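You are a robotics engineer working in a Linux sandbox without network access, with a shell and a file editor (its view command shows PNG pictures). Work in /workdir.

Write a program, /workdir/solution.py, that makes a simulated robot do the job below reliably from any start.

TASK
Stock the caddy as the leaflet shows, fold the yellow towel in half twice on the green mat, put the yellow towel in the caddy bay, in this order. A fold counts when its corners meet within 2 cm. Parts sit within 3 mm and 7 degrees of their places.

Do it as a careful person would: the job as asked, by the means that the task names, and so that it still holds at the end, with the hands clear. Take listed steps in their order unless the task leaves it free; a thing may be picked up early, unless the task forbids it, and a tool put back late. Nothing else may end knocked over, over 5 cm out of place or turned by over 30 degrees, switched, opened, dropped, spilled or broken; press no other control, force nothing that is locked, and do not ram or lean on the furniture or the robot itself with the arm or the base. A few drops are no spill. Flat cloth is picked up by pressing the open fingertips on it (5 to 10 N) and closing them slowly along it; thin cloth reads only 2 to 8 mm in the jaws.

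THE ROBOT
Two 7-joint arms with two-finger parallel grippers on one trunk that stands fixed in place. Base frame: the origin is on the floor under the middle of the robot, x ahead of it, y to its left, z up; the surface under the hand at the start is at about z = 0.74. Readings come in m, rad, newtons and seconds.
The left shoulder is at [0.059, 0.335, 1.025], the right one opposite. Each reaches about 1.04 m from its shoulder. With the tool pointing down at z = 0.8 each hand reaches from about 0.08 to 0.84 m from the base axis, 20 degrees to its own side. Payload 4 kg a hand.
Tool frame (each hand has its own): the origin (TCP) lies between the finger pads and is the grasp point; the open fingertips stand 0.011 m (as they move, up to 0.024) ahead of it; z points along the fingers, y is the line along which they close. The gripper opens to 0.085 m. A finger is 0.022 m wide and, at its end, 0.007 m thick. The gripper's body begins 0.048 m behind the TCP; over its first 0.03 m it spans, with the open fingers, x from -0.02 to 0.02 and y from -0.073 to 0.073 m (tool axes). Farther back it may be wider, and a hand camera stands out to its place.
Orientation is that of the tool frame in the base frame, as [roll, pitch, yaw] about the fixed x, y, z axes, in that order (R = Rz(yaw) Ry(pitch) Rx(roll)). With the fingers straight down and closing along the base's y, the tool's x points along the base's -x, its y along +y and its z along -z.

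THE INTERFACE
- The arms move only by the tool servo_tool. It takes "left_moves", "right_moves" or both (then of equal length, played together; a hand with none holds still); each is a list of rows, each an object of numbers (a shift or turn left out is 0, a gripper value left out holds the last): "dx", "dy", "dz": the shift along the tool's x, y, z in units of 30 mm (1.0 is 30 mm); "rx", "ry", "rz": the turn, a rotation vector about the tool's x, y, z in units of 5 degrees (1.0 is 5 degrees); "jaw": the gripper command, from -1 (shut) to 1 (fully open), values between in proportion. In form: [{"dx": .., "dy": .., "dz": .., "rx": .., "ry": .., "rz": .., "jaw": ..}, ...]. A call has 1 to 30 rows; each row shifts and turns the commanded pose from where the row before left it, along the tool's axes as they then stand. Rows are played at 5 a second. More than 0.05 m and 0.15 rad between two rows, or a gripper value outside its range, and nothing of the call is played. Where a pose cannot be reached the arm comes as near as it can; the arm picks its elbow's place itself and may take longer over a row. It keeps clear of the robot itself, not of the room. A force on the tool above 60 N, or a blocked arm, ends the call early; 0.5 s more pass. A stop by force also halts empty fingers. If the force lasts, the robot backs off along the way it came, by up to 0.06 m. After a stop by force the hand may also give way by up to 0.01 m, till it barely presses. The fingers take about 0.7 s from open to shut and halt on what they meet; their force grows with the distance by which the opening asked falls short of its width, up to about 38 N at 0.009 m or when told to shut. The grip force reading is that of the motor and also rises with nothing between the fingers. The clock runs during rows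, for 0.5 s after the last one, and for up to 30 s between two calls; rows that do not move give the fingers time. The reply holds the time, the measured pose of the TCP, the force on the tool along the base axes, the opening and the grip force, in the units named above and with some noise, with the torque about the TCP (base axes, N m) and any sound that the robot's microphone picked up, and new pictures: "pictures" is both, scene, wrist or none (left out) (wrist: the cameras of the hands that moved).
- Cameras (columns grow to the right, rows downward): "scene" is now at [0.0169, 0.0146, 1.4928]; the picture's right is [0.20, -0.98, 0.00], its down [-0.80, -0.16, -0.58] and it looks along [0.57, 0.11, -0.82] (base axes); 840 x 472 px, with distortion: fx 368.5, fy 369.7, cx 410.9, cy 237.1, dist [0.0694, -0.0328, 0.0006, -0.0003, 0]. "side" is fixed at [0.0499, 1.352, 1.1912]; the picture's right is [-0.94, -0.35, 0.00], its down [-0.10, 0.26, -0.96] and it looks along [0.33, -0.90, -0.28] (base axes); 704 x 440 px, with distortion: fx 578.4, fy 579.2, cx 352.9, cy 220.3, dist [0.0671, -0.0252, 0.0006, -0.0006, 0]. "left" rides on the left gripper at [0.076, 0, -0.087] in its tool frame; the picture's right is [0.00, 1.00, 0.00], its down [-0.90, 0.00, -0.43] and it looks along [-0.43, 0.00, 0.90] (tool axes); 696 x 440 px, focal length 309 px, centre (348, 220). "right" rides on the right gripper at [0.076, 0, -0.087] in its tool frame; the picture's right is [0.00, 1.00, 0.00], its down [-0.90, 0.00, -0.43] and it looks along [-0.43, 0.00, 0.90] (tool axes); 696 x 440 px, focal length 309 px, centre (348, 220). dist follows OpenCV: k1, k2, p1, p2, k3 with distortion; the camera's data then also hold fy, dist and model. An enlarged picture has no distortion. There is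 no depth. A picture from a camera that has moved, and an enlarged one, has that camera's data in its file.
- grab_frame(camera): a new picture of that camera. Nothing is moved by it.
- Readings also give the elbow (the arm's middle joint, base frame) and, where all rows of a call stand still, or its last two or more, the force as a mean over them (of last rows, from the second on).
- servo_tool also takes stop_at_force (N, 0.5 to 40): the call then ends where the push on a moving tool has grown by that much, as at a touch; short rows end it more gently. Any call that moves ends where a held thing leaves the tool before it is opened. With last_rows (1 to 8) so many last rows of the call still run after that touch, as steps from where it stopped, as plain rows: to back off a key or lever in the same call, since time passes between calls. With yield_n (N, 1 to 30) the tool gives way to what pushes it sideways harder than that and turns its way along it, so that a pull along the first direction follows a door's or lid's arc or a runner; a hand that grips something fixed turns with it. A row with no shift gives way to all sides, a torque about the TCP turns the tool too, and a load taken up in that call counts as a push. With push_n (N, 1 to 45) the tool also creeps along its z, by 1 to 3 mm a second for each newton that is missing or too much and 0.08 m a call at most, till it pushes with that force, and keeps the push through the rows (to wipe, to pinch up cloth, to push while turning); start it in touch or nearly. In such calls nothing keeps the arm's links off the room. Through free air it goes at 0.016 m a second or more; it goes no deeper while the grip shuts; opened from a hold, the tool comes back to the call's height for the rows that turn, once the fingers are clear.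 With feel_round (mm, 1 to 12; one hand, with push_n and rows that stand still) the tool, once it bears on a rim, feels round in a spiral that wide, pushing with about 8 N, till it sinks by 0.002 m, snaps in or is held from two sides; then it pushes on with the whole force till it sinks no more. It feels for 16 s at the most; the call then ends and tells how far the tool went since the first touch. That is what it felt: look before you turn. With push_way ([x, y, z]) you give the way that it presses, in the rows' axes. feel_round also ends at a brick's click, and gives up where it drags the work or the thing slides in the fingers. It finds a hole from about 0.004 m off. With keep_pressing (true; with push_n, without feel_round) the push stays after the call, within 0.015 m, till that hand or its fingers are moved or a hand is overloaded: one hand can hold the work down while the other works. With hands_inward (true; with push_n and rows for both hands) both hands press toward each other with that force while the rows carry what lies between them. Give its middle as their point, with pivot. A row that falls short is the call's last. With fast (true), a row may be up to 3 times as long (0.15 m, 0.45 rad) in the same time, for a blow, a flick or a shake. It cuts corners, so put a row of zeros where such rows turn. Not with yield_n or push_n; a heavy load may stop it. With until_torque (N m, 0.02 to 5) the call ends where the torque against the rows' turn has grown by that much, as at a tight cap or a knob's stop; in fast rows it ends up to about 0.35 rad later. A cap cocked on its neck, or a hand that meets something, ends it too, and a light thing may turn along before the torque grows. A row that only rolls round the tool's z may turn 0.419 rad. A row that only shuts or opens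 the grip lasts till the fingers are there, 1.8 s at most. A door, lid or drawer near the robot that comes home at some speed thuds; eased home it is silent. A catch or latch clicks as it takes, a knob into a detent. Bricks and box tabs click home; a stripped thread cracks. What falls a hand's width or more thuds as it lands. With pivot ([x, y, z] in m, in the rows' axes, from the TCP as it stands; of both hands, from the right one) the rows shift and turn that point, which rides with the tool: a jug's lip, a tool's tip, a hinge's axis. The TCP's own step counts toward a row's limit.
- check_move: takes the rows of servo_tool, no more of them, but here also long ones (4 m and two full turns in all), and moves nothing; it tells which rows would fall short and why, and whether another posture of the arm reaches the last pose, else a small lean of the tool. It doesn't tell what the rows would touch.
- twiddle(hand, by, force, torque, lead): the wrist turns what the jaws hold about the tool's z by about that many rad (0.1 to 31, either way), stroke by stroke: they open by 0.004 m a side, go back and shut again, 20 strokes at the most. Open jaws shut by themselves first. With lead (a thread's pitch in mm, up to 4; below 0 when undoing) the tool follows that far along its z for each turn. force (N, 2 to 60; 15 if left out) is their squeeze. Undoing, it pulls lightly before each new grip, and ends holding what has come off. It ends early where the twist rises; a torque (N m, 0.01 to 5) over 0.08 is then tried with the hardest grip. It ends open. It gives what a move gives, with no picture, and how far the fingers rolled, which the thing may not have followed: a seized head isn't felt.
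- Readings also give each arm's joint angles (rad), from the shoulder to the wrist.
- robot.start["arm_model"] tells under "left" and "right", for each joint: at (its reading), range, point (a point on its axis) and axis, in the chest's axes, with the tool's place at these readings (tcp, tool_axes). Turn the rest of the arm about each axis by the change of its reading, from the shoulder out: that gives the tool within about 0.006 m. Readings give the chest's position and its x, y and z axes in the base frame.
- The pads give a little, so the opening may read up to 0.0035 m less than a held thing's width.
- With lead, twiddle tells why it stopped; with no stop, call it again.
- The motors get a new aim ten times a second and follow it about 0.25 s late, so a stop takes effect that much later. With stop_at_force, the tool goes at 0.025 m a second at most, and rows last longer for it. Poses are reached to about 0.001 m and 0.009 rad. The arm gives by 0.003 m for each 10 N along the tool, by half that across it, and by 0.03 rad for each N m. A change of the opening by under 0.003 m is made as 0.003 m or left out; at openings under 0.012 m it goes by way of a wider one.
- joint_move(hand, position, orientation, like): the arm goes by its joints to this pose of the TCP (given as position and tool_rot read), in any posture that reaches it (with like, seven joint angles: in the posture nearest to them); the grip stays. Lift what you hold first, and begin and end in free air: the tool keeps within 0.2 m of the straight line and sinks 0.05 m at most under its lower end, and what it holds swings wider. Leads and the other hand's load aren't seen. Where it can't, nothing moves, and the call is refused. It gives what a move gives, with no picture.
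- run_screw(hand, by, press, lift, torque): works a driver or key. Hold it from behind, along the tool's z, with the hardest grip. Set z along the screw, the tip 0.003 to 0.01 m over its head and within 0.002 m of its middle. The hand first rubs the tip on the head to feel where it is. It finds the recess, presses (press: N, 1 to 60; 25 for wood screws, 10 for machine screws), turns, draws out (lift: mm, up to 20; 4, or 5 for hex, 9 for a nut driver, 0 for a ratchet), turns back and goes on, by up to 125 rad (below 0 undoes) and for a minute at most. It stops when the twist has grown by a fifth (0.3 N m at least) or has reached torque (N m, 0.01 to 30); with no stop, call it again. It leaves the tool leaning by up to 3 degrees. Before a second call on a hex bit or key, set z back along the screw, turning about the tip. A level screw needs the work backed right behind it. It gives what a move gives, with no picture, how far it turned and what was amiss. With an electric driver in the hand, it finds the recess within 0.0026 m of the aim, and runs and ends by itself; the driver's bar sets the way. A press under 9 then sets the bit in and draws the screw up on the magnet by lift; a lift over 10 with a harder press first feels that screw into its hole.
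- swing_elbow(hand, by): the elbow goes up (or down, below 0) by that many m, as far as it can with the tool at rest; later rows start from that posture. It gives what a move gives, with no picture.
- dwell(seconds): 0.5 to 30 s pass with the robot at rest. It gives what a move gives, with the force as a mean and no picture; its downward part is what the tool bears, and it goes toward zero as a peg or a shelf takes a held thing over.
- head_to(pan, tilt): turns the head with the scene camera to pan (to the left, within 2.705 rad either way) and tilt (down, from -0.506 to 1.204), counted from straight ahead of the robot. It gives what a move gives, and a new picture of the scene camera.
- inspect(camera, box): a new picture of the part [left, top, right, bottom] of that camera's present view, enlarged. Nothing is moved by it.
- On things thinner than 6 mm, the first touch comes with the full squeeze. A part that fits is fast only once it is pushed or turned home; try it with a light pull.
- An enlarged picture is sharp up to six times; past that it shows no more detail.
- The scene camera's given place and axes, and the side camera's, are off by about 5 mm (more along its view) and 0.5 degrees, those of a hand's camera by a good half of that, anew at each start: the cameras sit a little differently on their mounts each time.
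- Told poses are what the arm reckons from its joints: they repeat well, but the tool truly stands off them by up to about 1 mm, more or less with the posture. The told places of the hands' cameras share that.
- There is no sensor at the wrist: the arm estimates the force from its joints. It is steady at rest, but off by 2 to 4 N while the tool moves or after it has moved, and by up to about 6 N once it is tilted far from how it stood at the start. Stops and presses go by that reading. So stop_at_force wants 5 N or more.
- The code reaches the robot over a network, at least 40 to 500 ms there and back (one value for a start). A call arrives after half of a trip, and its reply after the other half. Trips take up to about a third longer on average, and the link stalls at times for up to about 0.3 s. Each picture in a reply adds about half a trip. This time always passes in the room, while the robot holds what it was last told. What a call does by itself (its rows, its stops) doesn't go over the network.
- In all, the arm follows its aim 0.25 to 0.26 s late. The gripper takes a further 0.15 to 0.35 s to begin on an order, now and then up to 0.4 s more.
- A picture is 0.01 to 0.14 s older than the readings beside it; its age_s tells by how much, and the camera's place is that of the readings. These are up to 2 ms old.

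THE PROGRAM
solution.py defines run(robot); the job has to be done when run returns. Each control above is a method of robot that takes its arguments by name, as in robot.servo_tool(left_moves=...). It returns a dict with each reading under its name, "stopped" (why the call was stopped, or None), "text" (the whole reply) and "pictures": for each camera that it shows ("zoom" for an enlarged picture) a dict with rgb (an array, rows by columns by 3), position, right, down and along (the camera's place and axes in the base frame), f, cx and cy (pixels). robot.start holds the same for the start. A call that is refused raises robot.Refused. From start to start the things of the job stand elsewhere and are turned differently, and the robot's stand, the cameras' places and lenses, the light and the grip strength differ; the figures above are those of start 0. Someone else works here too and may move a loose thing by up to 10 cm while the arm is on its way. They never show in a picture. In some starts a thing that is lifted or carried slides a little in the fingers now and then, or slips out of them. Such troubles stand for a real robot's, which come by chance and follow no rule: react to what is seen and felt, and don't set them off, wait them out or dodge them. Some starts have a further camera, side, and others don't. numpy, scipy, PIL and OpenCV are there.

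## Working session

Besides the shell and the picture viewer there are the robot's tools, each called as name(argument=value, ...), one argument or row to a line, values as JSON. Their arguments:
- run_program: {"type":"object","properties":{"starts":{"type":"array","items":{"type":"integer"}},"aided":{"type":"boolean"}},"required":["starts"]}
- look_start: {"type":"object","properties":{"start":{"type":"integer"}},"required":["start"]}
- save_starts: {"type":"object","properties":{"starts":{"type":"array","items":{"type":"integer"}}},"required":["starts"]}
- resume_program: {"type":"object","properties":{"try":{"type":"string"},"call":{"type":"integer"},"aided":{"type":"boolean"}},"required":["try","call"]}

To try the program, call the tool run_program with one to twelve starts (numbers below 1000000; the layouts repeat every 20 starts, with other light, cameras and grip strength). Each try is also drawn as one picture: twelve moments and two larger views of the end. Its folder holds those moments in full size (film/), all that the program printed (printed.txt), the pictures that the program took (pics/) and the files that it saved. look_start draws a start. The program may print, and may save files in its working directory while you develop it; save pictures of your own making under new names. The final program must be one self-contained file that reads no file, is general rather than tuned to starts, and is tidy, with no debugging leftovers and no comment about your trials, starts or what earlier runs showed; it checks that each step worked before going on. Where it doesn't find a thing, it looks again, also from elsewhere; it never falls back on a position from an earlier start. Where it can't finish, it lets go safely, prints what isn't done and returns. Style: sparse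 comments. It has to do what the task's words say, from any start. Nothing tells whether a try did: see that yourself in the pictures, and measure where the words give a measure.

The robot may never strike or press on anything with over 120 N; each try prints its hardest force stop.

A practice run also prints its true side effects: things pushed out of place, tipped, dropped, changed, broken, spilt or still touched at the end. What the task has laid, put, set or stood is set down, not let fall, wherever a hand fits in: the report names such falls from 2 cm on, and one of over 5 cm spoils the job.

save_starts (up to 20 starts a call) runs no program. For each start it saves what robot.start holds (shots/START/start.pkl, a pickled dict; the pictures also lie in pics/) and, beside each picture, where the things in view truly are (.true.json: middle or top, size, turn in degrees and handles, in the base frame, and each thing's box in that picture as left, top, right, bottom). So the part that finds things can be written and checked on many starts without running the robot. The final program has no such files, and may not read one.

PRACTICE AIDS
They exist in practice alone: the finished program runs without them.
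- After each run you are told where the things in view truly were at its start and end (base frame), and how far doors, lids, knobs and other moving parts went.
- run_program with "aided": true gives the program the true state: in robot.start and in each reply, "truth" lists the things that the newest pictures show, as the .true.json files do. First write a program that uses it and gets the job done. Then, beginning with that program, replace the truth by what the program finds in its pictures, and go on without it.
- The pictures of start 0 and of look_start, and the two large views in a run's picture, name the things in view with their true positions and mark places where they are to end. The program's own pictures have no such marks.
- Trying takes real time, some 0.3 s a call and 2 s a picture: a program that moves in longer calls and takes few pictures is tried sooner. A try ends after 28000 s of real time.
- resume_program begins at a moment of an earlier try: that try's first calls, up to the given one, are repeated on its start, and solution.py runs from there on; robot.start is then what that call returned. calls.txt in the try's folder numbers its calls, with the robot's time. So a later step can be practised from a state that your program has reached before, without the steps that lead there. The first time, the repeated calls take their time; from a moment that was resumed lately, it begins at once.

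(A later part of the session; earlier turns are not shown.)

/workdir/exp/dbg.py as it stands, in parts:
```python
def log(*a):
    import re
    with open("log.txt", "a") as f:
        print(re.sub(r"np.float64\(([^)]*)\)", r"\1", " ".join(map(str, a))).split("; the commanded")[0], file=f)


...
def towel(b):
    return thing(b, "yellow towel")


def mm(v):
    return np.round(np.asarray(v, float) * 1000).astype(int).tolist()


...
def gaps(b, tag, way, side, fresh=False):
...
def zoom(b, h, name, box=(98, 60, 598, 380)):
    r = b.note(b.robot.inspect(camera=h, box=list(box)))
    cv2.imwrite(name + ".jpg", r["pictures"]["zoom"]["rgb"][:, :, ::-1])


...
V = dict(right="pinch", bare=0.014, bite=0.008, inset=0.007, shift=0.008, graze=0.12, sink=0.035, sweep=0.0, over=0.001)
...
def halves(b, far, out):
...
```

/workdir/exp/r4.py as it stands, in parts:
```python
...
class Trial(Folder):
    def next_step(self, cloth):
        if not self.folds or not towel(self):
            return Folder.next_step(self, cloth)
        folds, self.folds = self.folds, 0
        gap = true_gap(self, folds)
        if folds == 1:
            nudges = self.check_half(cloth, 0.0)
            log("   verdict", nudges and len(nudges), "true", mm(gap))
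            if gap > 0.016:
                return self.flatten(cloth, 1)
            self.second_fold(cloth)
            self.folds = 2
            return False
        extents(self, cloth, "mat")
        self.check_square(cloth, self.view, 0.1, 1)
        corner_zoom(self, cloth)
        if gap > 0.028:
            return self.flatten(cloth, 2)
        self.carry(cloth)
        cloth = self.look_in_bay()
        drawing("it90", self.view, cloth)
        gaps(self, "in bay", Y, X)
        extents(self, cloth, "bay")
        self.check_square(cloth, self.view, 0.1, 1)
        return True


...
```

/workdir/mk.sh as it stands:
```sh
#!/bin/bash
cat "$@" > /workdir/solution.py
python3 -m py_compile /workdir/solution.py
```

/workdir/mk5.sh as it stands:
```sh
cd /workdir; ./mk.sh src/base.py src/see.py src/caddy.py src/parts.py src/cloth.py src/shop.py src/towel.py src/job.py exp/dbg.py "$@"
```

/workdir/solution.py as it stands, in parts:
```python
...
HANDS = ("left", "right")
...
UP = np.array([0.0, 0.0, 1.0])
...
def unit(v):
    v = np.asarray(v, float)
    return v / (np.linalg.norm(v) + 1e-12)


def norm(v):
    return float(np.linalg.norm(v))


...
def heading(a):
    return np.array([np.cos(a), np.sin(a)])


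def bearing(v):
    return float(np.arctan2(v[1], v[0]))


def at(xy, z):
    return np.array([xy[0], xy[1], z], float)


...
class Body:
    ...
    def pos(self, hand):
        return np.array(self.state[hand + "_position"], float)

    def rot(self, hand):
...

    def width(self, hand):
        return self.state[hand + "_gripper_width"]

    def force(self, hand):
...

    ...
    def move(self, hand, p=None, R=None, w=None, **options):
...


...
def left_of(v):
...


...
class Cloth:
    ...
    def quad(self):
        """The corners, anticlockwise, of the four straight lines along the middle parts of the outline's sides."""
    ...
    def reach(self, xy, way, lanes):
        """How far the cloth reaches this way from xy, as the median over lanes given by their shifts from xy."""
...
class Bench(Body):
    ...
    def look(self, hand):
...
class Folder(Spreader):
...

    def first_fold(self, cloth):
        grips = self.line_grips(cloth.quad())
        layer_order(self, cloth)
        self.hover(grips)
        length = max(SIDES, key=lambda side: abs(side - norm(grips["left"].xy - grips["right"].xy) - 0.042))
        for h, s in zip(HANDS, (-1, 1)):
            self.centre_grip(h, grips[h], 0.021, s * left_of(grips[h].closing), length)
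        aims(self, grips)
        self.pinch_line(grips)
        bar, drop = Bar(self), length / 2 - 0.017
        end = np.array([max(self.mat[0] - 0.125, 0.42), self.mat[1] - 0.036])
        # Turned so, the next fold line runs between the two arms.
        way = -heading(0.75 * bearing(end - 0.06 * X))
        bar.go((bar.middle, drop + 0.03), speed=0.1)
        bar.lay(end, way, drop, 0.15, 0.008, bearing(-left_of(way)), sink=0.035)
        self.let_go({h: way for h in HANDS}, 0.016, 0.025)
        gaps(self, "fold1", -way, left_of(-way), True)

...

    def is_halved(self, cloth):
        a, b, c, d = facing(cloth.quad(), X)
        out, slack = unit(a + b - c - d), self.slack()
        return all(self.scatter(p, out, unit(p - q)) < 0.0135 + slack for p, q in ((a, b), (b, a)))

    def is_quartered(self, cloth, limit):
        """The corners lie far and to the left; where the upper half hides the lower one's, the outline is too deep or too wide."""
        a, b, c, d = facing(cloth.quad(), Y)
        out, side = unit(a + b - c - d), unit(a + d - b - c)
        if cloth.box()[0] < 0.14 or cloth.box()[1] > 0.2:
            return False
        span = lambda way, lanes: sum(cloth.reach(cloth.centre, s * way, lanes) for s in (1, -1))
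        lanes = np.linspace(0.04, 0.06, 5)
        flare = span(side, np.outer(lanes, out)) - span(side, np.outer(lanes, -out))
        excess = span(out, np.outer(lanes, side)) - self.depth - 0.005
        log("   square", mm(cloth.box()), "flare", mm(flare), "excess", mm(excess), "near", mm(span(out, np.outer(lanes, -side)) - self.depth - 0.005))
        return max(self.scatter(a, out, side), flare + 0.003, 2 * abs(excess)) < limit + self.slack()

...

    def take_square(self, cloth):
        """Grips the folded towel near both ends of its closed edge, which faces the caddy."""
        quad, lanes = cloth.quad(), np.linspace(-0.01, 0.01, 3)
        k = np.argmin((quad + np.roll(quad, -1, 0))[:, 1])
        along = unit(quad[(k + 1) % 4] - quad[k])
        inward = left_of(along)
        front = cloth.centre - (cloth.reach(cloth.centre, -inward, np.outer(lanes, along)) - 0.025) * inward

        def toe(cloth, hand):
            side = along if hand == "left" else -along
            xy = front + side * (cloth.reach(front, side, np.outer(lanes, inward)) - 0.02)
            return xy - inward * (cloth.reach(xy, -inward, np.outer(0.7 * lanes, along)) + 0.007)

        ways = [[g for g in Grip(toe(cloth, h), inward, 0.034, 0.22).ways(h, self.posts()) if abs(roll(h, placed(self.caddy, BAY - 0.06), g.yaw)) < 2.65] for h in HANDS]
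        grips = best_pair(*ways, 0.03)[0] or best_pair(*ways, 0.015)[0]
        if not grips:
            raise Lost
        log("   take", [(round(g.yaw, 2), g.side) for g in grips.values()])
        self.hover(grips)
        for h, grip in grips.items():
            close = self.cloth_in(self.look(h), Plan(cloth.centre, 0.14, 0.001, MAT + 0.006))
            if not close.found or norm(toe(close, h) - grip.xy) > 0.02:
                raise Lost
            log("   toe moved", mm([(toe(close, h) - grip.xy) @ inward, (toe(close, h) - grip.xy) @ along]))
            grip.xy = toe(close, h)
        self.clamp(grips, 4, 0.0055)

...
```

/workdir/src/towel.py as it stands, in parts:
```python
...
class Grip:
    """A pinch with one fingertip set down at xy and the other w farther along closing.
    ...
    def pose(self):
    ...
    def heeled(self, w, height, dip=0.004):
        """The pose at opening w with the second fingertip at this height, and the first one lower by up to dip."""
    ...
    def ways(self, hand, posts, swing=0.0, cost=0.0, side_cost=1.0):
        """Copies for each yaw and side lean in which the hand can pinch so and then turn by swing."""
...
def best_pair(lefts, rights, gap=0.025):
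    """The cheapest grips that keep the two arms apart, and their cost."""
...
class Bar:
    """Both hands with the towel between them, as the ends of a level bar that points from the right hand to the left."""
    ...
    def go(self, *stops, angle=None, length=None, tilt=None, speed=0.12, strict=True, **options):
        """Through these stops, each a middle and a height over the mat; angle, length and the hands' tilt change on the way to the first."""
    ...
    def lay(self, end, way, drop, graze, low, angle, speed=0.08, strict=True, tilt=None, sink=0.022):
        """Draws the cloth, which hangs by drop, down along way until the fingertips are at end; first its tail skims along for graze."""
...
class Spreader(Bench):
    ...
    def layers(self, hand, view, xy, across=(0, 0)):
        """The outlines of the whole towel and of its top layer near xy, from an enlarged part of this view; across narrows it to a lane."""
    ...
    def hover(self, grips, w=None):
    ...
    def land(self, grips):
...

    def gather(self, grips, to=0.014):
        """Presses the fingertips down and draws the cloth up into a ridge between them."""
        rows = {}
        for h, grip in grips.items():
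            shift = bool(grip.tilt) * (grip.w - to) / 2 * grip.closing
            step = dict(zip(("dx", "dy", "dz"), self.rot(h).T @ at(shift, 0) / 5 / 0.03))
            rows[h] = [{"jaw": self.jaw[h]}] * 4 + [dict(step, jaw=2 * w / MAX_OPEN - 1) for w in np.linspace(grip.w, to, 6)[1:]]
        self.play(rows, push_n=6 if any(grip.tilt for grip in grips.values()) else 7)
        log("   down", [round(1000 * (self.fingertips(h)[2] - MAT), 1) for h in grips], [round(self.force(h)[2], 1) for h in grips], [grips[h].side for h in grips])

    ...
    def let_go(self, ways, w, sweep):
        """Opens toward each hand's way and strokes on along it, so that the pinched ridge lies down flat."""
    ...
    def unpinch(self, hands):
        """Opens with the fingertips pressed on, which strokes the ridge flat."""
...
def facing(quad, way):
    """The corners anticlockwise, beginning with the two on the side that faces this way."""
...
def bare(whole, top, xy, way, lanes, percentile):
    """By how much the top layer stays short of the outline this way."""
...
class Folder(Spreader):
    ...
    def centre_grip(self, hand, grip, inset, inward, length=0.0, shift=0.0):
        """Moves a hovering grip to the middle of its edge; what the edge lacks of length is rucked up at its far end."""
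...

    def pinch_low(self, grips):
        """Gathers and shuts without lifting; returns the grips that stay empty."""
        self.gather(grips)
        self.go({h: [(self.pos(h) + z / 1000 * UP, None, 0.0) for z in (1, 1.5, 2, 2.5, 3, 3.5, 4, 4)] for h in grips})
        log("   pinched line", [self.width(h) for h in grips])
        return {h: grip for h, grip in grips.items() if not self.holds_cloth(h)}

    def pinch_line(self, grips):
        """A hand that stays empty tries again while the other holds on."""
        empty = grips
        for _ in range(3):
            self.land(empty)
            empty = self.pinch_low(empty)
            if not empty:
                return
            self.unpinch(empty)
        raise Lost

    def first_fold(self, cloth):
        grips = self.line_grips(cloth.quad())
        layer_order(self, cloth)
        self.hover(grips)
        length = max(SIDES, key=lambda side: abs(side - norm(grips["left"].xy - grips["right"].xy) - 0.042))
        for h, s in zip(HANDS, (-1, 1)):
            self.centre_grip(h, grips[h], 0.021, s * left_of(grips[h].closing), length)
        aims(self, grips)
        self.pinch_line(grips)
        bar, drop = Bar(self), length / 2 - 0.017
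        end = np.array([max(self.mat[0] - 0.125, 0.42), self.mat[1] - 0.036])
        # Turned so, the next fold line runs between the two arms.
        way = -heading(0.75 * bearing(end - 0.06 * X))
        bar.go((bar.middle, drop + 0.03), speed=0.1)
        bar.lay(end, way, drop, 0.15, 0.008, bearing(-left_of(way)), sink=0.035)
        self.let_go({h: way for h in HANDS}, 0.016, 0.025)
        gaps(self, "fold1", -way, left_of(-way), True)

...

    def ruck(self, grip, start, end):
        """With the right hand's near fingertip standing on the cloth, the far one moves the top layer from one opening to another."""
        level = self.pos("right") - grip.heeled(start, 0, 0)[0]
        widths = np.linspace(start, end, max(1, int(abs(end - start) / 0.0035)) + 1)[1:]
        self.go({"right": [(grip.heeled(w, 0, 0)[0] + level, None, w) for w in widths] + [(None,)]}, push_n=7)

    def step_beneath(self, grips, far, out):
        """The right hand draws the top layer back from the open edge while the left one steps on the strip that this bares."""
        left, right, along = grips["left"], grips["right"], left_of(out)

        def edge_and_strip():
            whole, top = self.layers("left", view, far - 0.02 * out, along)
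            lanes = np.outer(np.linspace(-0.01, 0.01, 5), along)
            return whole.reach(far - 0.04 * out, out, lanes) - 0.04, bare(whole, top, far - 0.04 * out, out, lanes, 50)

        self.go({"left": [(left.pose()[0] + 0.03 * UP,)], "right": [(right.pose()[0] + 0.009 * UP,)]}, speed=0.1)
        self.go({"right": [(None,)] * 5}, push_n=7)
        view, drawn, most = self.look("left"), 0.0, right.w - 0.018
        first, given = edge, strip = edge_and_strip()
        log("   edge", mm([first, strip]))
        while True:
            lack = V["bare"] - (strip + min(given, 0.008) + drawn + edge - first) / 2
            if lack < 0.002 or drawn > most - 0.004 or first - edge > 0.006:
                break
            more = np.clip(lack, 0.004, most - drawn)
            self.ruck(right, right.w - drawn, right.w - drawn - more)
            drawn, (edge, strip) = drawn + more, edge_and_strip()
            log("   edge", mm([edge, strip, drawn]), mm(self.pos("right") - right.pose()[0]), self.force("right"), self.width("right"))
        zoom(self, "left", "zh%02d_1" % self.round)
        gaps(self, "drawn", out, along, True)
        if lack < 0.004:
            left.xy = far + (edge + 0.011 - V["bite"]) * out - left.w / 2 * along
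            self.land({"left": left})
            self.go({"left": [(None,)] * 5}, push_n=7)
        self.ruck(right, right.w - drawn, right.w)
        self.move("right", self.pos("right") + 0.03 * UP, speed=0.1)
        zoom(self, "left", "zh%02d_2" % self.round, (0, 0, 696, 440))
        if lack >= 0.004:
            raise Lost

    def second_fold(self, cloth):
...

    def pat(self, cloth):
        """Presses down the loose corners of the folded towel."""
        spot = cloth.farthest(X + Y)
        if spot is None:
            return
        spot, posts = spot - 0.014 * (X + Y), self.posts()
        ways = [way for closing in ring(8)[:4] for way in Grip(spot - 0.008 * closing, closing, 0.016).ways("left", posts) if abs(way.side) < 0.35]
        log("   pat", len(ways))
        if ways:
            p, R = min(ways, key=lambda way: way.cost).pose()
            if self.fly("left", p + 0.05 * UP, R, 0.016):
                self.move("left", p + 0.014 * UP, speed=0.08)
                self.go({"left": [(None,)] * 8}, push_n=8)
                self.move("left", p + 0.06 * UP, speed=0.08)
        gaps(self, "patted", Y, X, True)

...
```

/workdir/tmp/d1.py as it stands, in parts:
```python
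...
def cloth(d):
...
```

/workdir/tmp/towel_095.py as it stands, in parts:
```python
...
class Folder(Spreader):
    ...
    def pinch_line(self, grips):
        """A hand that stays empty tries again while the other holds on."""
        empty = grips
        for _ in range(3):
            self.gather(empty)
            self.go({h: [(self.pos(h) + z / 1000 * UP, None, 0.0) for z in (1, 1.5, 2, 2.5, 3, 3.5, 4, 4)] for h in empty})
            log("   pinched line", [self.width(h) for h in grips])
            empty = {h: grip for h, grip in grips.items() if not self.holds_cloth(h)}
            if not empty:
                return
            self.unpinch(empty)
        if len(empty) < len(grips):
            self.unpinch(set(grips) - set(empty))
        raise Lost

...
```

```bash
cd /workdir && python3 - <<'E'
import re,glob
for n in ('078','083','086'):
    s=open(sorted(glob.glob('/workdir/runs/%s_*'%n))[0]+'/solution.py').read()
    i=s.find('    def first_fold'); j=s.find('    def take_square')
    t=s[i:j]
    print('#####',n)
    for m in re.finditer(r'    def (\w+)\(.*?(?=\n    def |\Z)',t,re.S):
        if m.group(1) in ('first_fold','scatter','is_halved','is_quartered','pat','clamp','check_square'): continue
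        print(m.group(0)[:2600])
E
for d in runs/08[2-9]_* runs/09[01]_*; do echo "## $d"; grep -E "gaps|pinched|edge|strip" $d/log.txt | cut -c1-110 | tail -12; done | head -90
```

```text
##### 078
    def nudge(self, xy, shift, height):
        log("   nudge", mm(shift))
        yaw, posts = outward("left", xy) + np.pi, self.posts()
        p, R = posture("left", xy, height, yaw, posts)
        if not self.fly("left", p + 0.045 * UP, R, 0.012):
            raise Lost
        self.move("left", p, speed=0.06)
        self.drag({"left": shift})

    def stack(self, corner, u, v, view):
        """The tips of the outline and the top layer's corner, at a corner whose sides face u and v."""
        way = unit(u + v)
        whole, top = self.layers("left", view, corner - 0.03 * way)
        tips = [whole.farthest(unit(way + k * (u - v))) for k in (0.35, 0, -0.35)]
        inset = sum(a * bare(whole, top, tips[1], a, np.outer(np.linspace(0.02, 0.05, 7), -b), 70) for a, b in ((u, v), (v, u)))
        return np.array(tips), min(top.farthest(way) + 0.002 * way, tips[1] - inset, key=lambda p: p @ way)

    def check_half(self, cloth, slack):
        """The nudges that the once folded towel still needs, or None if it is past nudging."""
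        a, b, c, d = left_first(cloth.quad())
        out, (width, length) = unit(a + b - c - d), cloth.box()
        if not (0.145 < width < 0.19 and 0.285 < length < 0.36):
            return None
        nudges, middle = [], (a + b) / 2
        for corner in (a, b):
            side = unit(corner - middle)
            tips, top = self.stack(corner, out, side, self.view)
            shift = tips[1] - 0.003 * unit(out + side) - top
            log("   half", "top", mm([(top - tips[1]) @ out, (top - tips[1]) @ side]), "tip", mm([(tips[1] - corner) @ out, (tips[1] - corner) @ side]), "tips", mm(norm(tips[0] - tips[2])))
            if norm(corner - tips[1]) > 0.018 + slack or norm(shift) > 0.06:
                return None
            if norm(shift) > 0.011 + slack:
                nudges.append((top - 0.022 * unit(out + side), shift))
        return nudges

    def slip_out(self, way):
        """The upper finger of each tilted hand lifts off the fold, and the lower one is drawn out from under it."""
        paths = {}
        for h in HANDS:
            p, upper = self.pos(h), self.rot(h)[:, 1] * np.sign(self.rot(h)[2, 1])
            paths[h] = [(p + 0.004 * upper, None, 0.012), (p + 0.007 * upper, None, 0.018), (None,), (None,), (p + 0.007 * upper + at(0.02 * way, 0.002),), (p + at(0.03 * way, 0.05),)]
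        self.go(paths, speed=0.06)
        self.rise(HANDS)

    def second_fold(self, cloth):
        """The left hand takes the bare strip of the lower layer, and the upper layer rides on it."""
        grips = self.line_grips(cloth.quad(), 0.0, (0.02, 0.011))
        self.hover(grips)
        self.centre_grip("left", grips["left"], 0.014)
        self.centre_grip("right", grips["right"], 0.013)
        poses = {h: grip.pose() for h, grip in grips.items()}
        self.go({h: [(p + 0.03 * UP, R), (p + 0.005 * UP,)] for h, (p, R) in poses.items()}, speed=0.08)
        self.drag({"left": -0.016 * left_of(grips["left"].closing), "right": np.zeros(2)})
        self.go({h: [(p + 0.05 * UP, R)] for h, (p, R) in poses.items()}, speed=0.1)
        zoom(self, "left", "zg%02d" % self.round)
        gaps(self, "pushed", -left_of(grips["left"].closing), grips["left"].closing)
        self.centre_grip("left", grips["left"], -0.002)
        aims(self, grips)
        self.pinch_line(grips)
        zoom(self, "left", "zh%02d" % self.round)
        self.depth = cloth.box()[1] / 2
        bar, drop = Bar(self), self.depth - 0.017
        end = np.array([placed(self.caddy, BAY)[0] - 0.004, self.mat[1] - 0.14])
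        bar.go((bar.middle, drop + 0.03), speed=0.1)
        hanging(self)
        snap(self, "hang%02d" % self.round, self.robot.grab_frame(camera="scene"), "scene")
        bar.go((np.array([end[0], bar.middle[1]]), drop + 0.03), angle=0.0, speed=0.1)
        # Tilted hands bend the layers less, so they slide less on each other.
        bar.lay(end, -Y, drop, 0.14, 0.013, 0.0, tilt=TILT, sink=0.035)
        self.slip_out(-Y)
        gaps(self, "fold2", -Y, X, True)

##### 083
    def nudge(self, xy, shift, height):
        log("   nudge", mm(shift))
        yaw, posts = outward("left", xy) + np.pi, self.posts()
        p, R = posture("left", xy, height, yaw, posts)
        if not self.fly("left", p + 0.045 * UP, R, 0.012):
            raise Lost
        self.move("left", p, speed=0.06)
        self.drag({"left": shift})

    def stack(self, corner, u, v, view):
        """The tips of the outline and the top layer's corner, at a corner whose sides face u and v."""
        way = unit(u + v)
        whole, top = self.layers("left", view, corner - 0.03 * way)
        tips = [whole.farthest(unit(way + k * (u - v))) for k in (0.35, 0, -0.35)]
        inset = sum(a * bare(whole, top, tips[1], a, np.outer(np.linspace(0.02, 0.05, 7), -b), 70) for a, b in ((u, v), (v, u)))
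        return np.array(tips), min(top.farthest(way) + 0.002 * way, tips[1] - inset, key=lambda p: p @ way)

    def check_half(self, cloth, slack):
        """The nudges that the once folded towel still needs, or None if it is past nudging."""
        a, b, c, d = facing(cloth.quad(), X)
        out, (width, length) = unit(a + b - c - d), cloth.box()
        if not (0.145 < width < 0.19 and 0.285 < length < 0.36):
            return None
        nudges, middle = [], (a + b) / 2
        for corner in (a, b):
            side = unit(corner - middle)
            tips, top = self.stack(corner, out, side, self.view)
            shift = tips[1] - 0.003 * unit(out + side) - top
            log("   half", "top", mm([(top - tips[1]) @ out, (top - tips[1]) @ side]), "tip", mm([(tips[1] - corner) @ out, (tips[1] - corner) @ side]), "tips", mm(norm(tips[0] - tips[2])))
            if norm(corner - tips[1]) > 0.018 + slack or norm(shift) > 0.06:
                return None
            if norm(shift) > 0.011 + slack:
                nudges.append((top - 0.022 * unit(out + side), shift))
        return nudges

    def second_fold(self, cloth):
        """A pinch from above would take one layer alone at the open edge, so the left hand ploughs in there from outside."""
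        a, b, c, d = facing(cloth.quad(), X)
        out = unit(a + b - c - d)
        along = left_of(out)

        def middle(xy, inward):
            ahead, behind = (cloth.reach(xy, s * along, np.outer(np.linspace(0.012, 0.05, 8), inward)) for s in (1, -1))
            return xy + (ahead - behind) / 2 * along

        def toe(cloth, xy):
            return xy + out * (cloth.reach(xy, out, np.outer(np.linspace(-0.008, 0.008, 3), along)) + 0.005)

        left = Grip(toe(cloth, middle((a + b) / 2, -out) + V["shift"] * along), -out, V["w"], 0.07)
        right = Grip(middle((c + d) / 2, out) + 0.014 * out - 0.022 * along, along, 0.044)
        grips, _ = best_pair(left.ways("left", self.posts(), side_cost=10.0), right.ways("right", self.posts()), 0.03)
        if not grips:
            raise Lost
        log("   plough", [(round(g.yaw, 2), g.side) for g in grips.values()])
        self.hover(grips)
        close = self.close_look("left", grips["left"].xy, 0.08)
        if not close.found or norm(toe(close, grips["left"].xy) - grips["left"].xy) > 0.015:
            raise Lost
        grips["left"].xy = toe(close, grips["left"].xy)
        aims(self, grips)
        self.go({h: [(self.pos(h) - 0.04 * UP,)] for h in HANDS}, speed=0.1)
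        self.clamp({"left": grips["left"]}, 4, V["dip"])
        zoom(self, "left", "zh%02d_a" % self.round, (198, 160, 498, 350))
        self.pinch_line({"right": grips["right"]})
        self.depth = cloth.box()[1] / 2
        bar, drop = Bar(self), self.depth - 0.017
        angle = bar.angle - bearing(out)
        bar.go((bar.middle, 0.035), speed=0.1)
        snap(self, "zh%02d_b" % self.round, self.robot.grab_frame(camera="left"), "left")
        bar.go((bar.middle, drop + 0.03), speed=0.1)
        log("   widths", [self.width(h) for h in HANDS])
        hanging(self)
        snap(self, "hang%02d" % self.round, self.robot.grab_frame(camera="scene"), "scene")
        bar.lay(np.array([bar.middle[0] + 0.01, self.mat[1] - 0.14]), -Y, drop, V["graze"], 0.011, angle, sink=V["sink"])
        gaps(self, "laid", Y, X, True)
        self.let_go({"left": X, "right": -Y}, 0.016, V["sweep"])
        gaps(self, "fold2", Y, X, True)

##### 086
    def nudge(self, xy, shift, height):
        log("   nudge", mm(shift))
        yaw, posts = outward("left", xy) + np.pi, self.posts()
        p, R = posture("left", xy, height, yaw, posts)
        if not self.fly("left", p + 0.045 * UP, R, 0.012):
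            raise Lost
        self.move("left", p, speed=0.06)
        self.drag({"left": shift})

    def stack(self, corner, u, v, view):
        """The tips of the outline and the top layer's corner, at a corner whose sides face u and v."""
        way = unit(u + v)
        whole, top = self.layers("left", view, corner - 0.03 * way)
        tips = [whole.farthest(unit(way + k * (u - v))) for k in (0.35, 0, -0.35)]
        inset = sum(a * bare(whole, top, tips[1], a, np.outer(np.linspace(0.02, 0.05, 7), -b), 70) for a, b in ((u, v), (v, u)))
        return np.array(tips), min(top.farthest(way) + 0.002 * way, tips[1] - inset, key=lambda p: p @ way)

    def check_half(self, cloth, slack):
        """The nudges that the once folded towel still needs, or None if it is past nudging."""
        a, b, c, d = facing(cloth.quad(), X)
        out, (width, length) = unit(a + b - c - d), cloth.box()
        if not (0.145 < width < 0.19 and 0.285 < length < 0.36):
            return None
        nudges, middle = [], (a + b) / 2
        for corner in (a, b):
            side = unit(corner - middle)
            tips, top = self.stack(corner, out, side, self.view)
            shift = tips[1] - 0.003 * unit(out + side) - top
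            log("   half", "top", mm([(top - tips[1]) @ out, (top - tips[1]) @ side]), "tip", mm([(tips[1] - corner) @ out, (tips[1] - corner) @ side]), "tips", mm(norm(tips[0] - tips[2])))
            if norm(corner - tips[1]) > 0.018 + slack or norm(shift) > 0.06:
                return None
            if norm(shift) > 0.011 + slack:
                nudges.append((top - 0.022 * unit(out + side), shift))
        return nudges

    def second_fold(self, cloth):
        """A pinch from above would take one layer alone at the open edge; drawn by the closed edge, both rise in a tent."""
        a, b, c, d = facing(cloth.quad(), X)
        out = unit(a + b - c - d)
        along = left_of(out)

        def middle(xy, way):
            ahead, behind = (cloth.reach(xy, s * along, np.outer(np.linspace(0.012, 0.05, 8), -way)) for s in (1, -1))
            xy = xy + (ahead - behind) / 2 * along
            return xy + way * cloth.reach(xy, way, np.outer(np.linspace(-0.008, 0.008, 3), along))

        far, near = middle((a + b) / 2, out), middle((c + d) / 2, -out)
        back, posts = V["back"] * unit(near - far), self.posts()
        left = Grip(far - 0.018 * out - 0.022 * along, along, 0.044).ways("left", posts)
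        grips, _ = best_pair(left, Grip(near - 0.006 * out, out, 0.03, 0.15).ways("right", posts), 0.03)
        if not grips:
            raise Lost
        log("   tent", [(round(g.yaw, 2), g.side) for g in grips.values()])
        self.hover(grips)
        aims(self, grips)
        self.move("left", self.pos("left") - 0.04 * UP, speed=0.1)
        self.clamp({"right": grips["right"]}, 6, 0.0055)
        zoom(self, "left", "zh%02d_0" % self.round)
        self.gather({"left": grips["left"]}, to=0.044 - V["seed"])
        self.move("left", self.pos("left") + 0.007 * UP, speed=0.05)
        self.move("left", w=V["w"])
        zoom(self, "left", "zh%02d_1" % self.round)
        for k in range(2):
            self.go({h: [(self.pos(h) + at(back / 2, 0),)] for h in HANDS}, speed=0.04)
            zoom(self, "left", "zh%02d_%d" % (self.round, k + 2))
            gaps(self, "drawn", out, along, True)
            log("   ", mm(np.array(towel(self)["own_corners"])[:, :2] @ along))
        self.go({"left": [(self.pos("left") + (tip(w) - tip(V["w"])) * UP, None, w) for w in np.r_[np.linspace(V["w"], 0, 7), 0, 0]]})
        log("   widths", [self.width(h) for h in HANDS])
        zoom(self, "left", "zh%02d_b" % self.round)
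        self.move("right", self.pos("right") - at(0.009 * out, 0), w=0.03)
        held = copy.copy(grips["left"])
        held.balls = np.r_[hand_balls(self.pos("left"), self.rot("left"), 0.0), arm_balls("left", self.pos("left"), self.rot("left"))]
        grips, _ = best_pair([held], Grip(near + back + V["inset"] * out - 0.022 * along, along, 0.044).ways("right", posts), 0.03)
        if not grips:
            raise Lost
        log("   again", [(round(g.yaw, 2), g.side) for g in grips.values()])
        p, R = grips["right"].pose()
        self.go({"right": [(self.
## runs/082_start7
   centre left moved [-1, 0] edge 324
   centre right moved [-12, 1] edge 330
   pinched line [0.0021, 0.0023]
   gaps fold1 [((0, 3), [-5, 3, 0]), ((2, 1), [-1, -3, 1])]
   gaps now [((2, 1), [-3, 0, 1]), ((0, 3), [0, -6, 0])]
   pinched [0.0023]
   pinched [0.0023]
   pinched [0.0023]
   pinched line [0.0048]
## runs/083_start7
   centre left moved [-1, 0] edge 324
   centre right moved [-12, 1] edge 330
   pinched line [0.0021, 0.0028]
   gaps fold1 [((3, 0), [4, -1, 1]), ((2, 1), [-2, -1, 1])]
   gaps now [((2, 1), [-2, -1, 1]), ((3, 0), [1, 4, 1])]
   pinched [0.0037]
   pinched line [0.0023]
   gaps laid max 89 [(3, [0, 0, 2]), (0, [2, 2, 4]), (1, [-83, 30, 5]), (2, [-79, 27, 14])]
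   gaps fold2 max 93 [(3, [0, 0, 3]), (0, [6, 1, 4]), (1, [-82, 31, 5]), (2, [-79, 30, 12])]
   gaps now max 93 [(3, [0, 0, 3]), (0, [6, 1, 4]), (1, [-82, 31, 5]), (2, [-79, 30, 12])]
## runs/084_start7
   centre left moved [-1, 0] edge 324
   centre right moved [-12, 1] edge 330
   pinched line [0.0021, 0.0028]
   gaps fold1 [((0, 3), [-4, 2, 0]), ((2, 1), [-1, -2, 1])]
   gaps now [((2, 1), [-2, 0, 1]), ((0, 3), [0, -5, 0])]
   pinched line [0.0023]
   gaps drawn [((0, 3), [-2, 3, 1]), ((2, 1), [-6, 0, 2])]
   gaps drawn [((0, 3), [-1, 4, 0]), ((2, 1), [-4, 0, 2])]
   gaps drawn [((0, 3), [-1, 5, 0]), ((2, 1), [-5, 1, 2])]
   gaps laid max 52 [(0, [0, 0, 4]), (1, [-30, 11, 4]), (3, [18, -10, 7]), (2, [-16, 8, 10])]
   gaps fold2 max 50 [(1, [0, 0, 4]), (0, [13, -8, 7]), (3, [44, -24, 7]), (2, [12, -2, 8])]
   gaps now max 50 [(1, [0, 0, 4]), (0, [13, -8, 7]), (3, [44, -24, 7]), (2, [12, -2, 8])]
## runs/085_start7
   gaps now [((2, 1), [-2, 0, 1]), ((0, 3), [0, -5, 0])]
   pinched line [0.0023]
   gaps drawn [((0, 3), [-3, 3, 0]), ((2, 1), [-4, 0, 2])]
   gaps drawn [((0, 3), [-2, 3, 1]), ((2, 1), [-5, -1, 2])]
   gaps drawn [((0, 3), [-2, 3, 1]), ((2, 1), [-5, -1, 2])]
   gaps drawn [((0, 3), [-2, 3, 0]), ((2, 1), [-6, 0, 2])]
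   edge 28
   gaps laid [((3, 0), [25, 1, 9]), ((2, 1), [-25, 31, 3])]
   gaps fold2 [((3, 0), [13, 6, 10]), ((2, 1), [-26, 30, 3])]
   gaps now [((3, 0), [13, 6, 10]), ((2, 1), [-26, 30, 3])]
## runs/086_start7
   gaps now [((2, 1), [-2, 0, 1]), ((0, 3), [0, -5, 0])]
   pinched [0.0021]
   gaps drawn [((0, 3), [-4, 9, 3]), ((2, 1), [0, 4, 2])]
   gaps drawn [((0, 3), [-2, 10, 3]), ((2, 1), [0, 4, 2])]
   pinched line [0.0039]
   gaps laid max 28 [(2, [0, 0, 3]), (1, [-26, 10, 4]), (0, [-25, 12, 5]), (3, [-2, 1, 10])]
   gaps fold2 max 38 [(0, [0, 0, 1]), (1, [13, -9, 3]), (2, [34, -16, 4]), (3, [33, -16, 11])]
   gaps now max 38 [(0, [0, 0, 1]), (1, [13, -9, 3]), (2, [34, -16, 4]), (3, [33, -16, 11])]
## runs/087_start7
   gaps now [((2, 1), [-2, 0, 1]), ((0, 3), [0, -5, 0])]
   strip [(3.68, -0.05), (3.68, -0.45)]
   edge -2 -4
   gaps drawn [((0, 3), [-2, 5, 1]), ((2, 1), [-2, 0, 2])]
   gaps back [((0, 3), [-13, 18, 6]), ((1, 2), [-7, -17, 0])]
   pinched line [0.0023]
   gaps both [((0, 3), [-11, 18, 5]), ((2, 1), [4, 16, 1])]
   gaps hanging [((0, 1), [-7, -25, 2]), ((2, 3), [15, 116, 0])]
   gaps laid [((0, 1), [-15, 0, 1]), ((2, 3), [11, 17, 2])]
   gaps fold2 [((0, 1), [-11, 1, 1]), ((2, 3), [1, 16, 0])]
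   gaps now [((0, 1), [-11, 1, 1]), ((2, 3), [1, 16, 0])]
## runs/088_start7
edge -2
edge -5
   gaps drawn [((0, 3), [-5, 4, 0]), ((2, 1), [-1, -2, 1])]
edge -4
   gaps drawn [((0, 3), [-4, 5, 0]), ((2, 1), [-1, -1, 2])]
   gaps pinched [((0, 3), [-3, 4, 0]), ((1, 2), [-14, -21, 0])]
## runs/089_start7
   pinched line [0.0064]
   gaps both [((0, 3), [-1, 4, 1]), ((2, 1), [-6, 2, 2])]
   gaps hanging max 26 [(2, [0, 0, 34]), (3, [10, 3, 35]), (0, [10, 17, 36]), (1, [0, -7, 37])]
   gaps laid max 21 [(1, [0, 0, 3]), (2, [0, 3, 5]), (0, [16, 13, 8]), (3, [7, 17, 9])]
   gaps fold2 max 18 [(1, [0, 0, 2]), (2, [-1, 3, 4]), (0, [-4, 16, 8]), (3, [-2, 14, 8])]
   gaps now max 18 [(1, [0, 0, 2]), (2, [-1, 3, 4]), (0, [-4, 16, 8]), (3, [-2, 14, 8])]
   pinched [0.0071]
   pinched line [0.0028]
   gaps clamped max 18 [(1, [0, 0, 2]), (2, [1, 2, 4]), (0, [-7, 16, 6]), (3, [-1, 12, 9])]
   gaps over max 21 [(1, [0, 0, 3]), (2, [2, -3, 3]), (0, [-12, 13, 6]), (3, [0, 3, 11])]
   gaps down max 25 [(1, [0, 0, 5]), (0, [-13, 19, 6]), (2, [3, 0, 7]), (3, [2, 6, 13])]
   gaps in bay max 26 [(1, [0, 0, 5]), (0, [-14, 20, 6]), (2, [2, 0, 7]), (3, [1, 7, 13])]
## runs/090_start7
   strip [(3.68, -0.05), (3.68, -0.45), (3.68, -0.15)]
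   edge [-1, -2] 0 2 [-1.2  1.1  6.3]
   edge [10, -9] 4 1 [3.4 3.1 4.7]
```

```bash
cd /workdir && cp src/towel.py tmp/towel_099.py && grep -n "ROLL =" runs/069_start1/solution.py; python3 - <<'E'
import re
s=open('src/towel.py').read()
i=s.index("    def ruck(self"); j=s.index("    def pat(self")
new='''    def ruck(self, grip, start, end):
        """With the right hand's near fingertip standing on the cloth, the far one moves the top layer from one opening to another."""
        level = self.pos("right") - grip.heeled(start, 0, 0)[0]
        widths = np.linspace(start, end, max(1, int(abs(end - start) / 0.0035)) + 1)[1:]
        self.go({"right": [(grip.heeled(w, 0, 0)[0] + level, None, w) for w in widths] + [(None,)] * 2}, push_n=6, push_way=(self.rot("right").T @ -UP).tolist())

    def edge_and_strip(self, view, far, out):
        """How far beyond far the open edge lies, and how much of the lower layer shows there."""
        whole, top = self.layers("left", view, far - 0.02 * out, left_of(out))
        lanes = np.outer(np.linspace(-0.01, 0.01, 5), left_of(out))
        return whole.reach(far - 0.04 * out, out, lanes) - 0.04, bare(whole, top, far - 0.04 * out, out, lanes, 50)

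    def step_beneath(self, left, right, far, out):
        """Sets the left fingertips on a strip of the lower layer, which the right hand bares if need be; returns its width."""
        self.go({"left": [(left.pose()[0] + 0.03 * UP,)], "right": [(right.pose()[0] + 0.03 * UP,)]}, speed=0.1)
        view, drawn = self.look("left"), 0.0
        first, given = edge, strip = self.edge_and_strip(view, far, out)
        log("   edge", mm([first, strip]))
        while True:
            lack = V["bare"] - (strip + min(given, 0.01) + drawn + edge - first) / 2
            if lack < 0.002 or drawn > right.w - 0.022 or first - edge > 0.009:
                break
            if not drawn:
                self.move("right", right.pose()[0] + 0.007 * UP, speed=0.08)
                self.go({"right": [(None,)] * 5}, push_n=6, push_way=(self.rot("right").T @ -UP).tolist())
            more = np.clip(lack, 0.004, right.w - 0.018 - drawn)
            self.ruck(right, right.w - drawn, right.w - drawn - more)
            drawn, (edge, strip) = drawn + more, self.edge_and_strip(view, far, out)
            log("   edge", mm([edge, strip, drawn]), mm(self.pos("right") - right.pose()[0]), self.force("right"), self.width("right"))
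        zoom(self, "left", "zh%02d_1" % self.round)
        gaps(self, "drawn", out, left_of(out), True)
        if lack < 0.003:
            left.xy = far + (edge + 0.011 - V["bite"]) * out - left.w / 2 * left.closing
            self.land({"left": left})
            if drawn:
                self.go({"left": [(None,)] * 5}, push_n=6)
        if drawn:
            self.ruck(right, right.w - drawn, right.w)
            self.move("right", self.pos("right") + 0.03 * UP, speed=0.1)
        if lack >= 0.003:
            raise Lost
        return V["bare"] - lack

    def second_fold(self, cloth):
        """A pinch takes one layer alone, so the lower one is gathered first, and its ridge is then nipped with the top layer over it."""
        a, b, c, d = facing(cloth.quad(), X)
        out = unit(a + b - c - d)
        along, posts = left_of(out), self.posts()

        def middle(xy, way):
            ahead, behind = (cloth.reach(xy, s * along, np.outer(np.linspace(0.012, 0.05, 8), -way)) for s in (1, -1))
            xy = xy + (ahead - behind) / 2 * along
            return xy + way * cloth.reach(xy, way, np.outer(np.linspace(-0.008, 0.008, 3), along)), ahead + behind

        def across(xy):
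            return Grip(xy - 0.022 * along, along, 0.044)

        def beside(left, grip):
            rights = grip.ways("right", posts)
            pair = best_pair([left], rights, 0.028)[0] or best_pair([left], rights, 0.018)[0]
            if not pair:
                log("NO GRIPS")
                raise Lost
            return pair["right"]

        (far, length), (near, _) = middle((a + b) / 2, out), middle((c + d) / 2, -out)
        # Carrying draws the upper half back, so it is left a little longer.
        far, hold = far - V["over"] * along, np.clip(norm(far - near) - 0.1, 0.054, 0.068) - 0.004 * (self.tries - 1)
        lefts = [g for g in across(far + 0.005 * out).ways("left", posts) if g.side * heading(g.yaw) @ out > 0.04]
        if not lefts:
            raise Lost
        left = min(lefts, key=lambda g: g.cost)
        inner = copy.copy(left)
        inner.balls = left.balls - np.r_[0.028 * out, 0, 0]
        helper, right = beside(left, Grip(near + hold * out, -out, min(hold - 0.012, 0.05))), beside(inner, across(near + V["inset"] * out))
        log("   strip", V, [(round(g.yaw, 2), g.side) for g in (left, helper, right)])
        self.hover({"left": left, "right": helper})
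        strip = self.step_beneath(left, helper, far, out)
        p, R = right.pose()
        self.go({"right": [(at(near - 0.035 * out, p[2] + 0.04),), (p + at(-0.05 * out, 0.05), R, right.w), (p + 0.05 * UP,)]}, speed=0.12)
        self.centre_grip("right", right, V["inset"], out, shift=-V["over"])
        self.land({"right": right})
        grips = {"left": left, "right": right}
        self.gather(grips, force=V["push"])
        zoom(self, "left", "zh%02d_2" % self.round, (0, 0, 696, 440))
        gaps(self, "gathered", out, along, True)
        p, inward = self.pos("left"), at(-min(strip + 0.017, 0.032) * out, 0)
        self.go({"left": [(p + 0.005 * UP,), (p + 0.03 * UP, None, 0.034), (p + inward + 0.03 * UP,)]}, speed=0.08)
        zoom(self, "left", "zh%02d_3" % self.round)
        self.move("left", p + inward + 0.004 * UP, speed=0.06)
        empty = self.shut(grips)
        zoom(self, "left", "zh%02d_4" % self.round, (0, 0, 696, 440))
        zoom(self, "right", "zh%02d_c" % self.round, (0, 0, 696, 440))
        gaps(self, "both", out, along, True)
        halves(self, far, out)
        if empty or self.width("left") < 0.0026:
            self.unpinch(HANDS)
            raise Lost
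        self.depth = length / 2
        bar, drop = Bar(self), self.depth - 0.017
        angle = bar.angle - bearing(out)
        bar.go((bar.middle, drop + 0.03), speed=0.1)
        log("   widths", [self.width(h) for h in HANDS])
        gaps(self, "hanging", out, along, True)
        bar.lay(np.array([bar.middle[0] + 0.01, self.mat[1] - 0.14]), -Y, drop, V["graze"], 0.011, angle, sink=V["sink"])
        gaps(self, "laid", Y, X, True)
        self.let_go({h: -Y for h in HANDS}, 0.02, 0.0)
        gaps(self, "fold2", Y, X, True)

'''
s=s[:i]+new+s[j:]
s=s.replace("    def gather(self, grips, to=0.014):","    def gather(self, grips, to=0.014, force=7):")
s=s.replace("push_n=6 if any(grip.tilt for grip in grips.values()) else 7)","push_n=6 if any(grip.tilt for grip in grips.values()) else force)")
s=s.replace('''    def pinch_low(self, grips):
        """Gathers and shuts without lifting; returns the grips that stay empty."""
        self.gather(grips)
''','''    def shut(self, grips):
        """Shuts on the ridges without lifting; returns the grips that stay empty."""
''')
s=s.replace("            empty = self.pinch_low(empty)\n","            self.gather(empty)\n            empty = self.shut(empty)\n")
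s=s.replace("self.centre_grip(h, grips[h], 0.021, s * left_of(grips[h].closing), length)","self.centre_grip(h, grips[h], 0.021, s * left_of(grips[h].closing), length, -V[\"bias\"])")
open('src/towel.py','w').write(s)
d=open('exp/dbg.py').read()
d=re.sub(r"V = dict\(right.*\n","V = dict(bare=0.0095, bite=0.006, inset=0.011, graze=0.11, sink=0.025, over=0.001, push=6, bias=0.0015)\n",d)
open('exp/dbg.py','w').write(d)
E
cat mk3.sh; cat exp/z3.py; cat exp/res2.py; grep -n "pinch_low" src/*.py; for s in 100 101 103 104 105 106 107 108 109 110 111; do echo $s $(grep -n -B3 "order" runs/099_start$s/log.txt | grep "===" | awk '{print $3}' | tr '\n' ' '); done; sed -n 1,5p runs/099_start105/calls.txt | cut -c1-150
```

```text
921:ROLL = 0.011
#!/bin/sh
# mk3.sh RUN exp.py
L=$(grep "^cal" runs/$1/log.txt | head -1 | sed -e 's/^cal //' -e 's/\] \[/], [/g')
{ echo; echo; echo "CAL = ($L)"; cat exp/res.py "$2"; } > tmp/_x.py && ./mk2.sh tmp/_x.py


def run(robot):
    b = resumed(robot)
    b.stocked = []
    b.dice, b.let_go_at, b.laid, b.ironed, b.green = np.random.default_rng(0), [], X, [], None
    b.flips = b.unfoldings = 0
    b.folds, b.round, b.tries = 1, 1, 1
    V.update(right="hem")
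    cloth = b.survey_towel(b.mat)
    b.second_fold(cloth)
    b.folds, b.round = 2, 2
    cloth = b.survey_towel(b.mat)
    progress(b, cloth)
    zoom(b, "left", "zz", (200, 100, 500, 290))
    log("quartered", b.is_quartered(cloth, 0.017))


def resumed(robot):
    b = Folder(robot)
    key = min(POINTS, key=lambda k: abs(POINTS[k][0] - robot.start["clock"]))
    m, c, mat = POINTS[key][1]
    b.key = key
    b.mount, b.caddy, b.mat = {h: np.array(x) for h, x in zip(HANDS, m)}, np.array(c), np.array(mat)
    log("cal", m, c, mat)
    log("from", key)
    b.stocked = list(range(8))
    b.dice, b.let_go_at, b.round, b.laid, b.ironed, b.flips = np.random.default_rng(0), [], 0, X, [], 0
    for h in HANDS:
        if b.width(h) < 0.012:
            b.jaw[h] = -1.0
    return b


def status(b, folds):
    cloth = b.survey_towel()
    short, stray = cloth.flaws()
    t = towel(b)
    log("===", b.round, b.state["clock"], "folds", folds, "area %.2f" % (cloth.area / AREA), "box", mm(cloth.box()), "short", mm(np.minimum(short, 1)), "stray", mm(stray), t["lies_open"], mm(t["own_corners"]))
    drawing("it%02d" % b.round, b.view, cloth)
    b.round += 1
    return cloth


def bay_picture(b):
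    bay = at(placed(b.caddy, BAY), FLOOR)
    b.park("right")
    b.fly("left", *eye_pose("left", bay, outward("left", bay) + np.pi, 0.2, 0.0), MAX_OPEN)
    cv2.imwrite("it99.jpg", b.look("left").sample(Plan(bay, 0.19, 0.001, 0.75).points)[::-1, ::-1, ::-1])
    gaps(b, "end", X, Y)
100 144.4 376.9 729.3
101 240.2 553.1
103 541.0 746.2
104 255.6 573.8
105 525.1
106 353.4
107 180.1 589.0
108 739.5
109 179.2 313.0 767.6
110 322.6 721.7
111 362.2
1 0.2 s grab_frame
2 0.7 s grab_frame
3 6.3 s servo_tool
4 9.1 s servo_tool
5 9.4 s grab_frame
```

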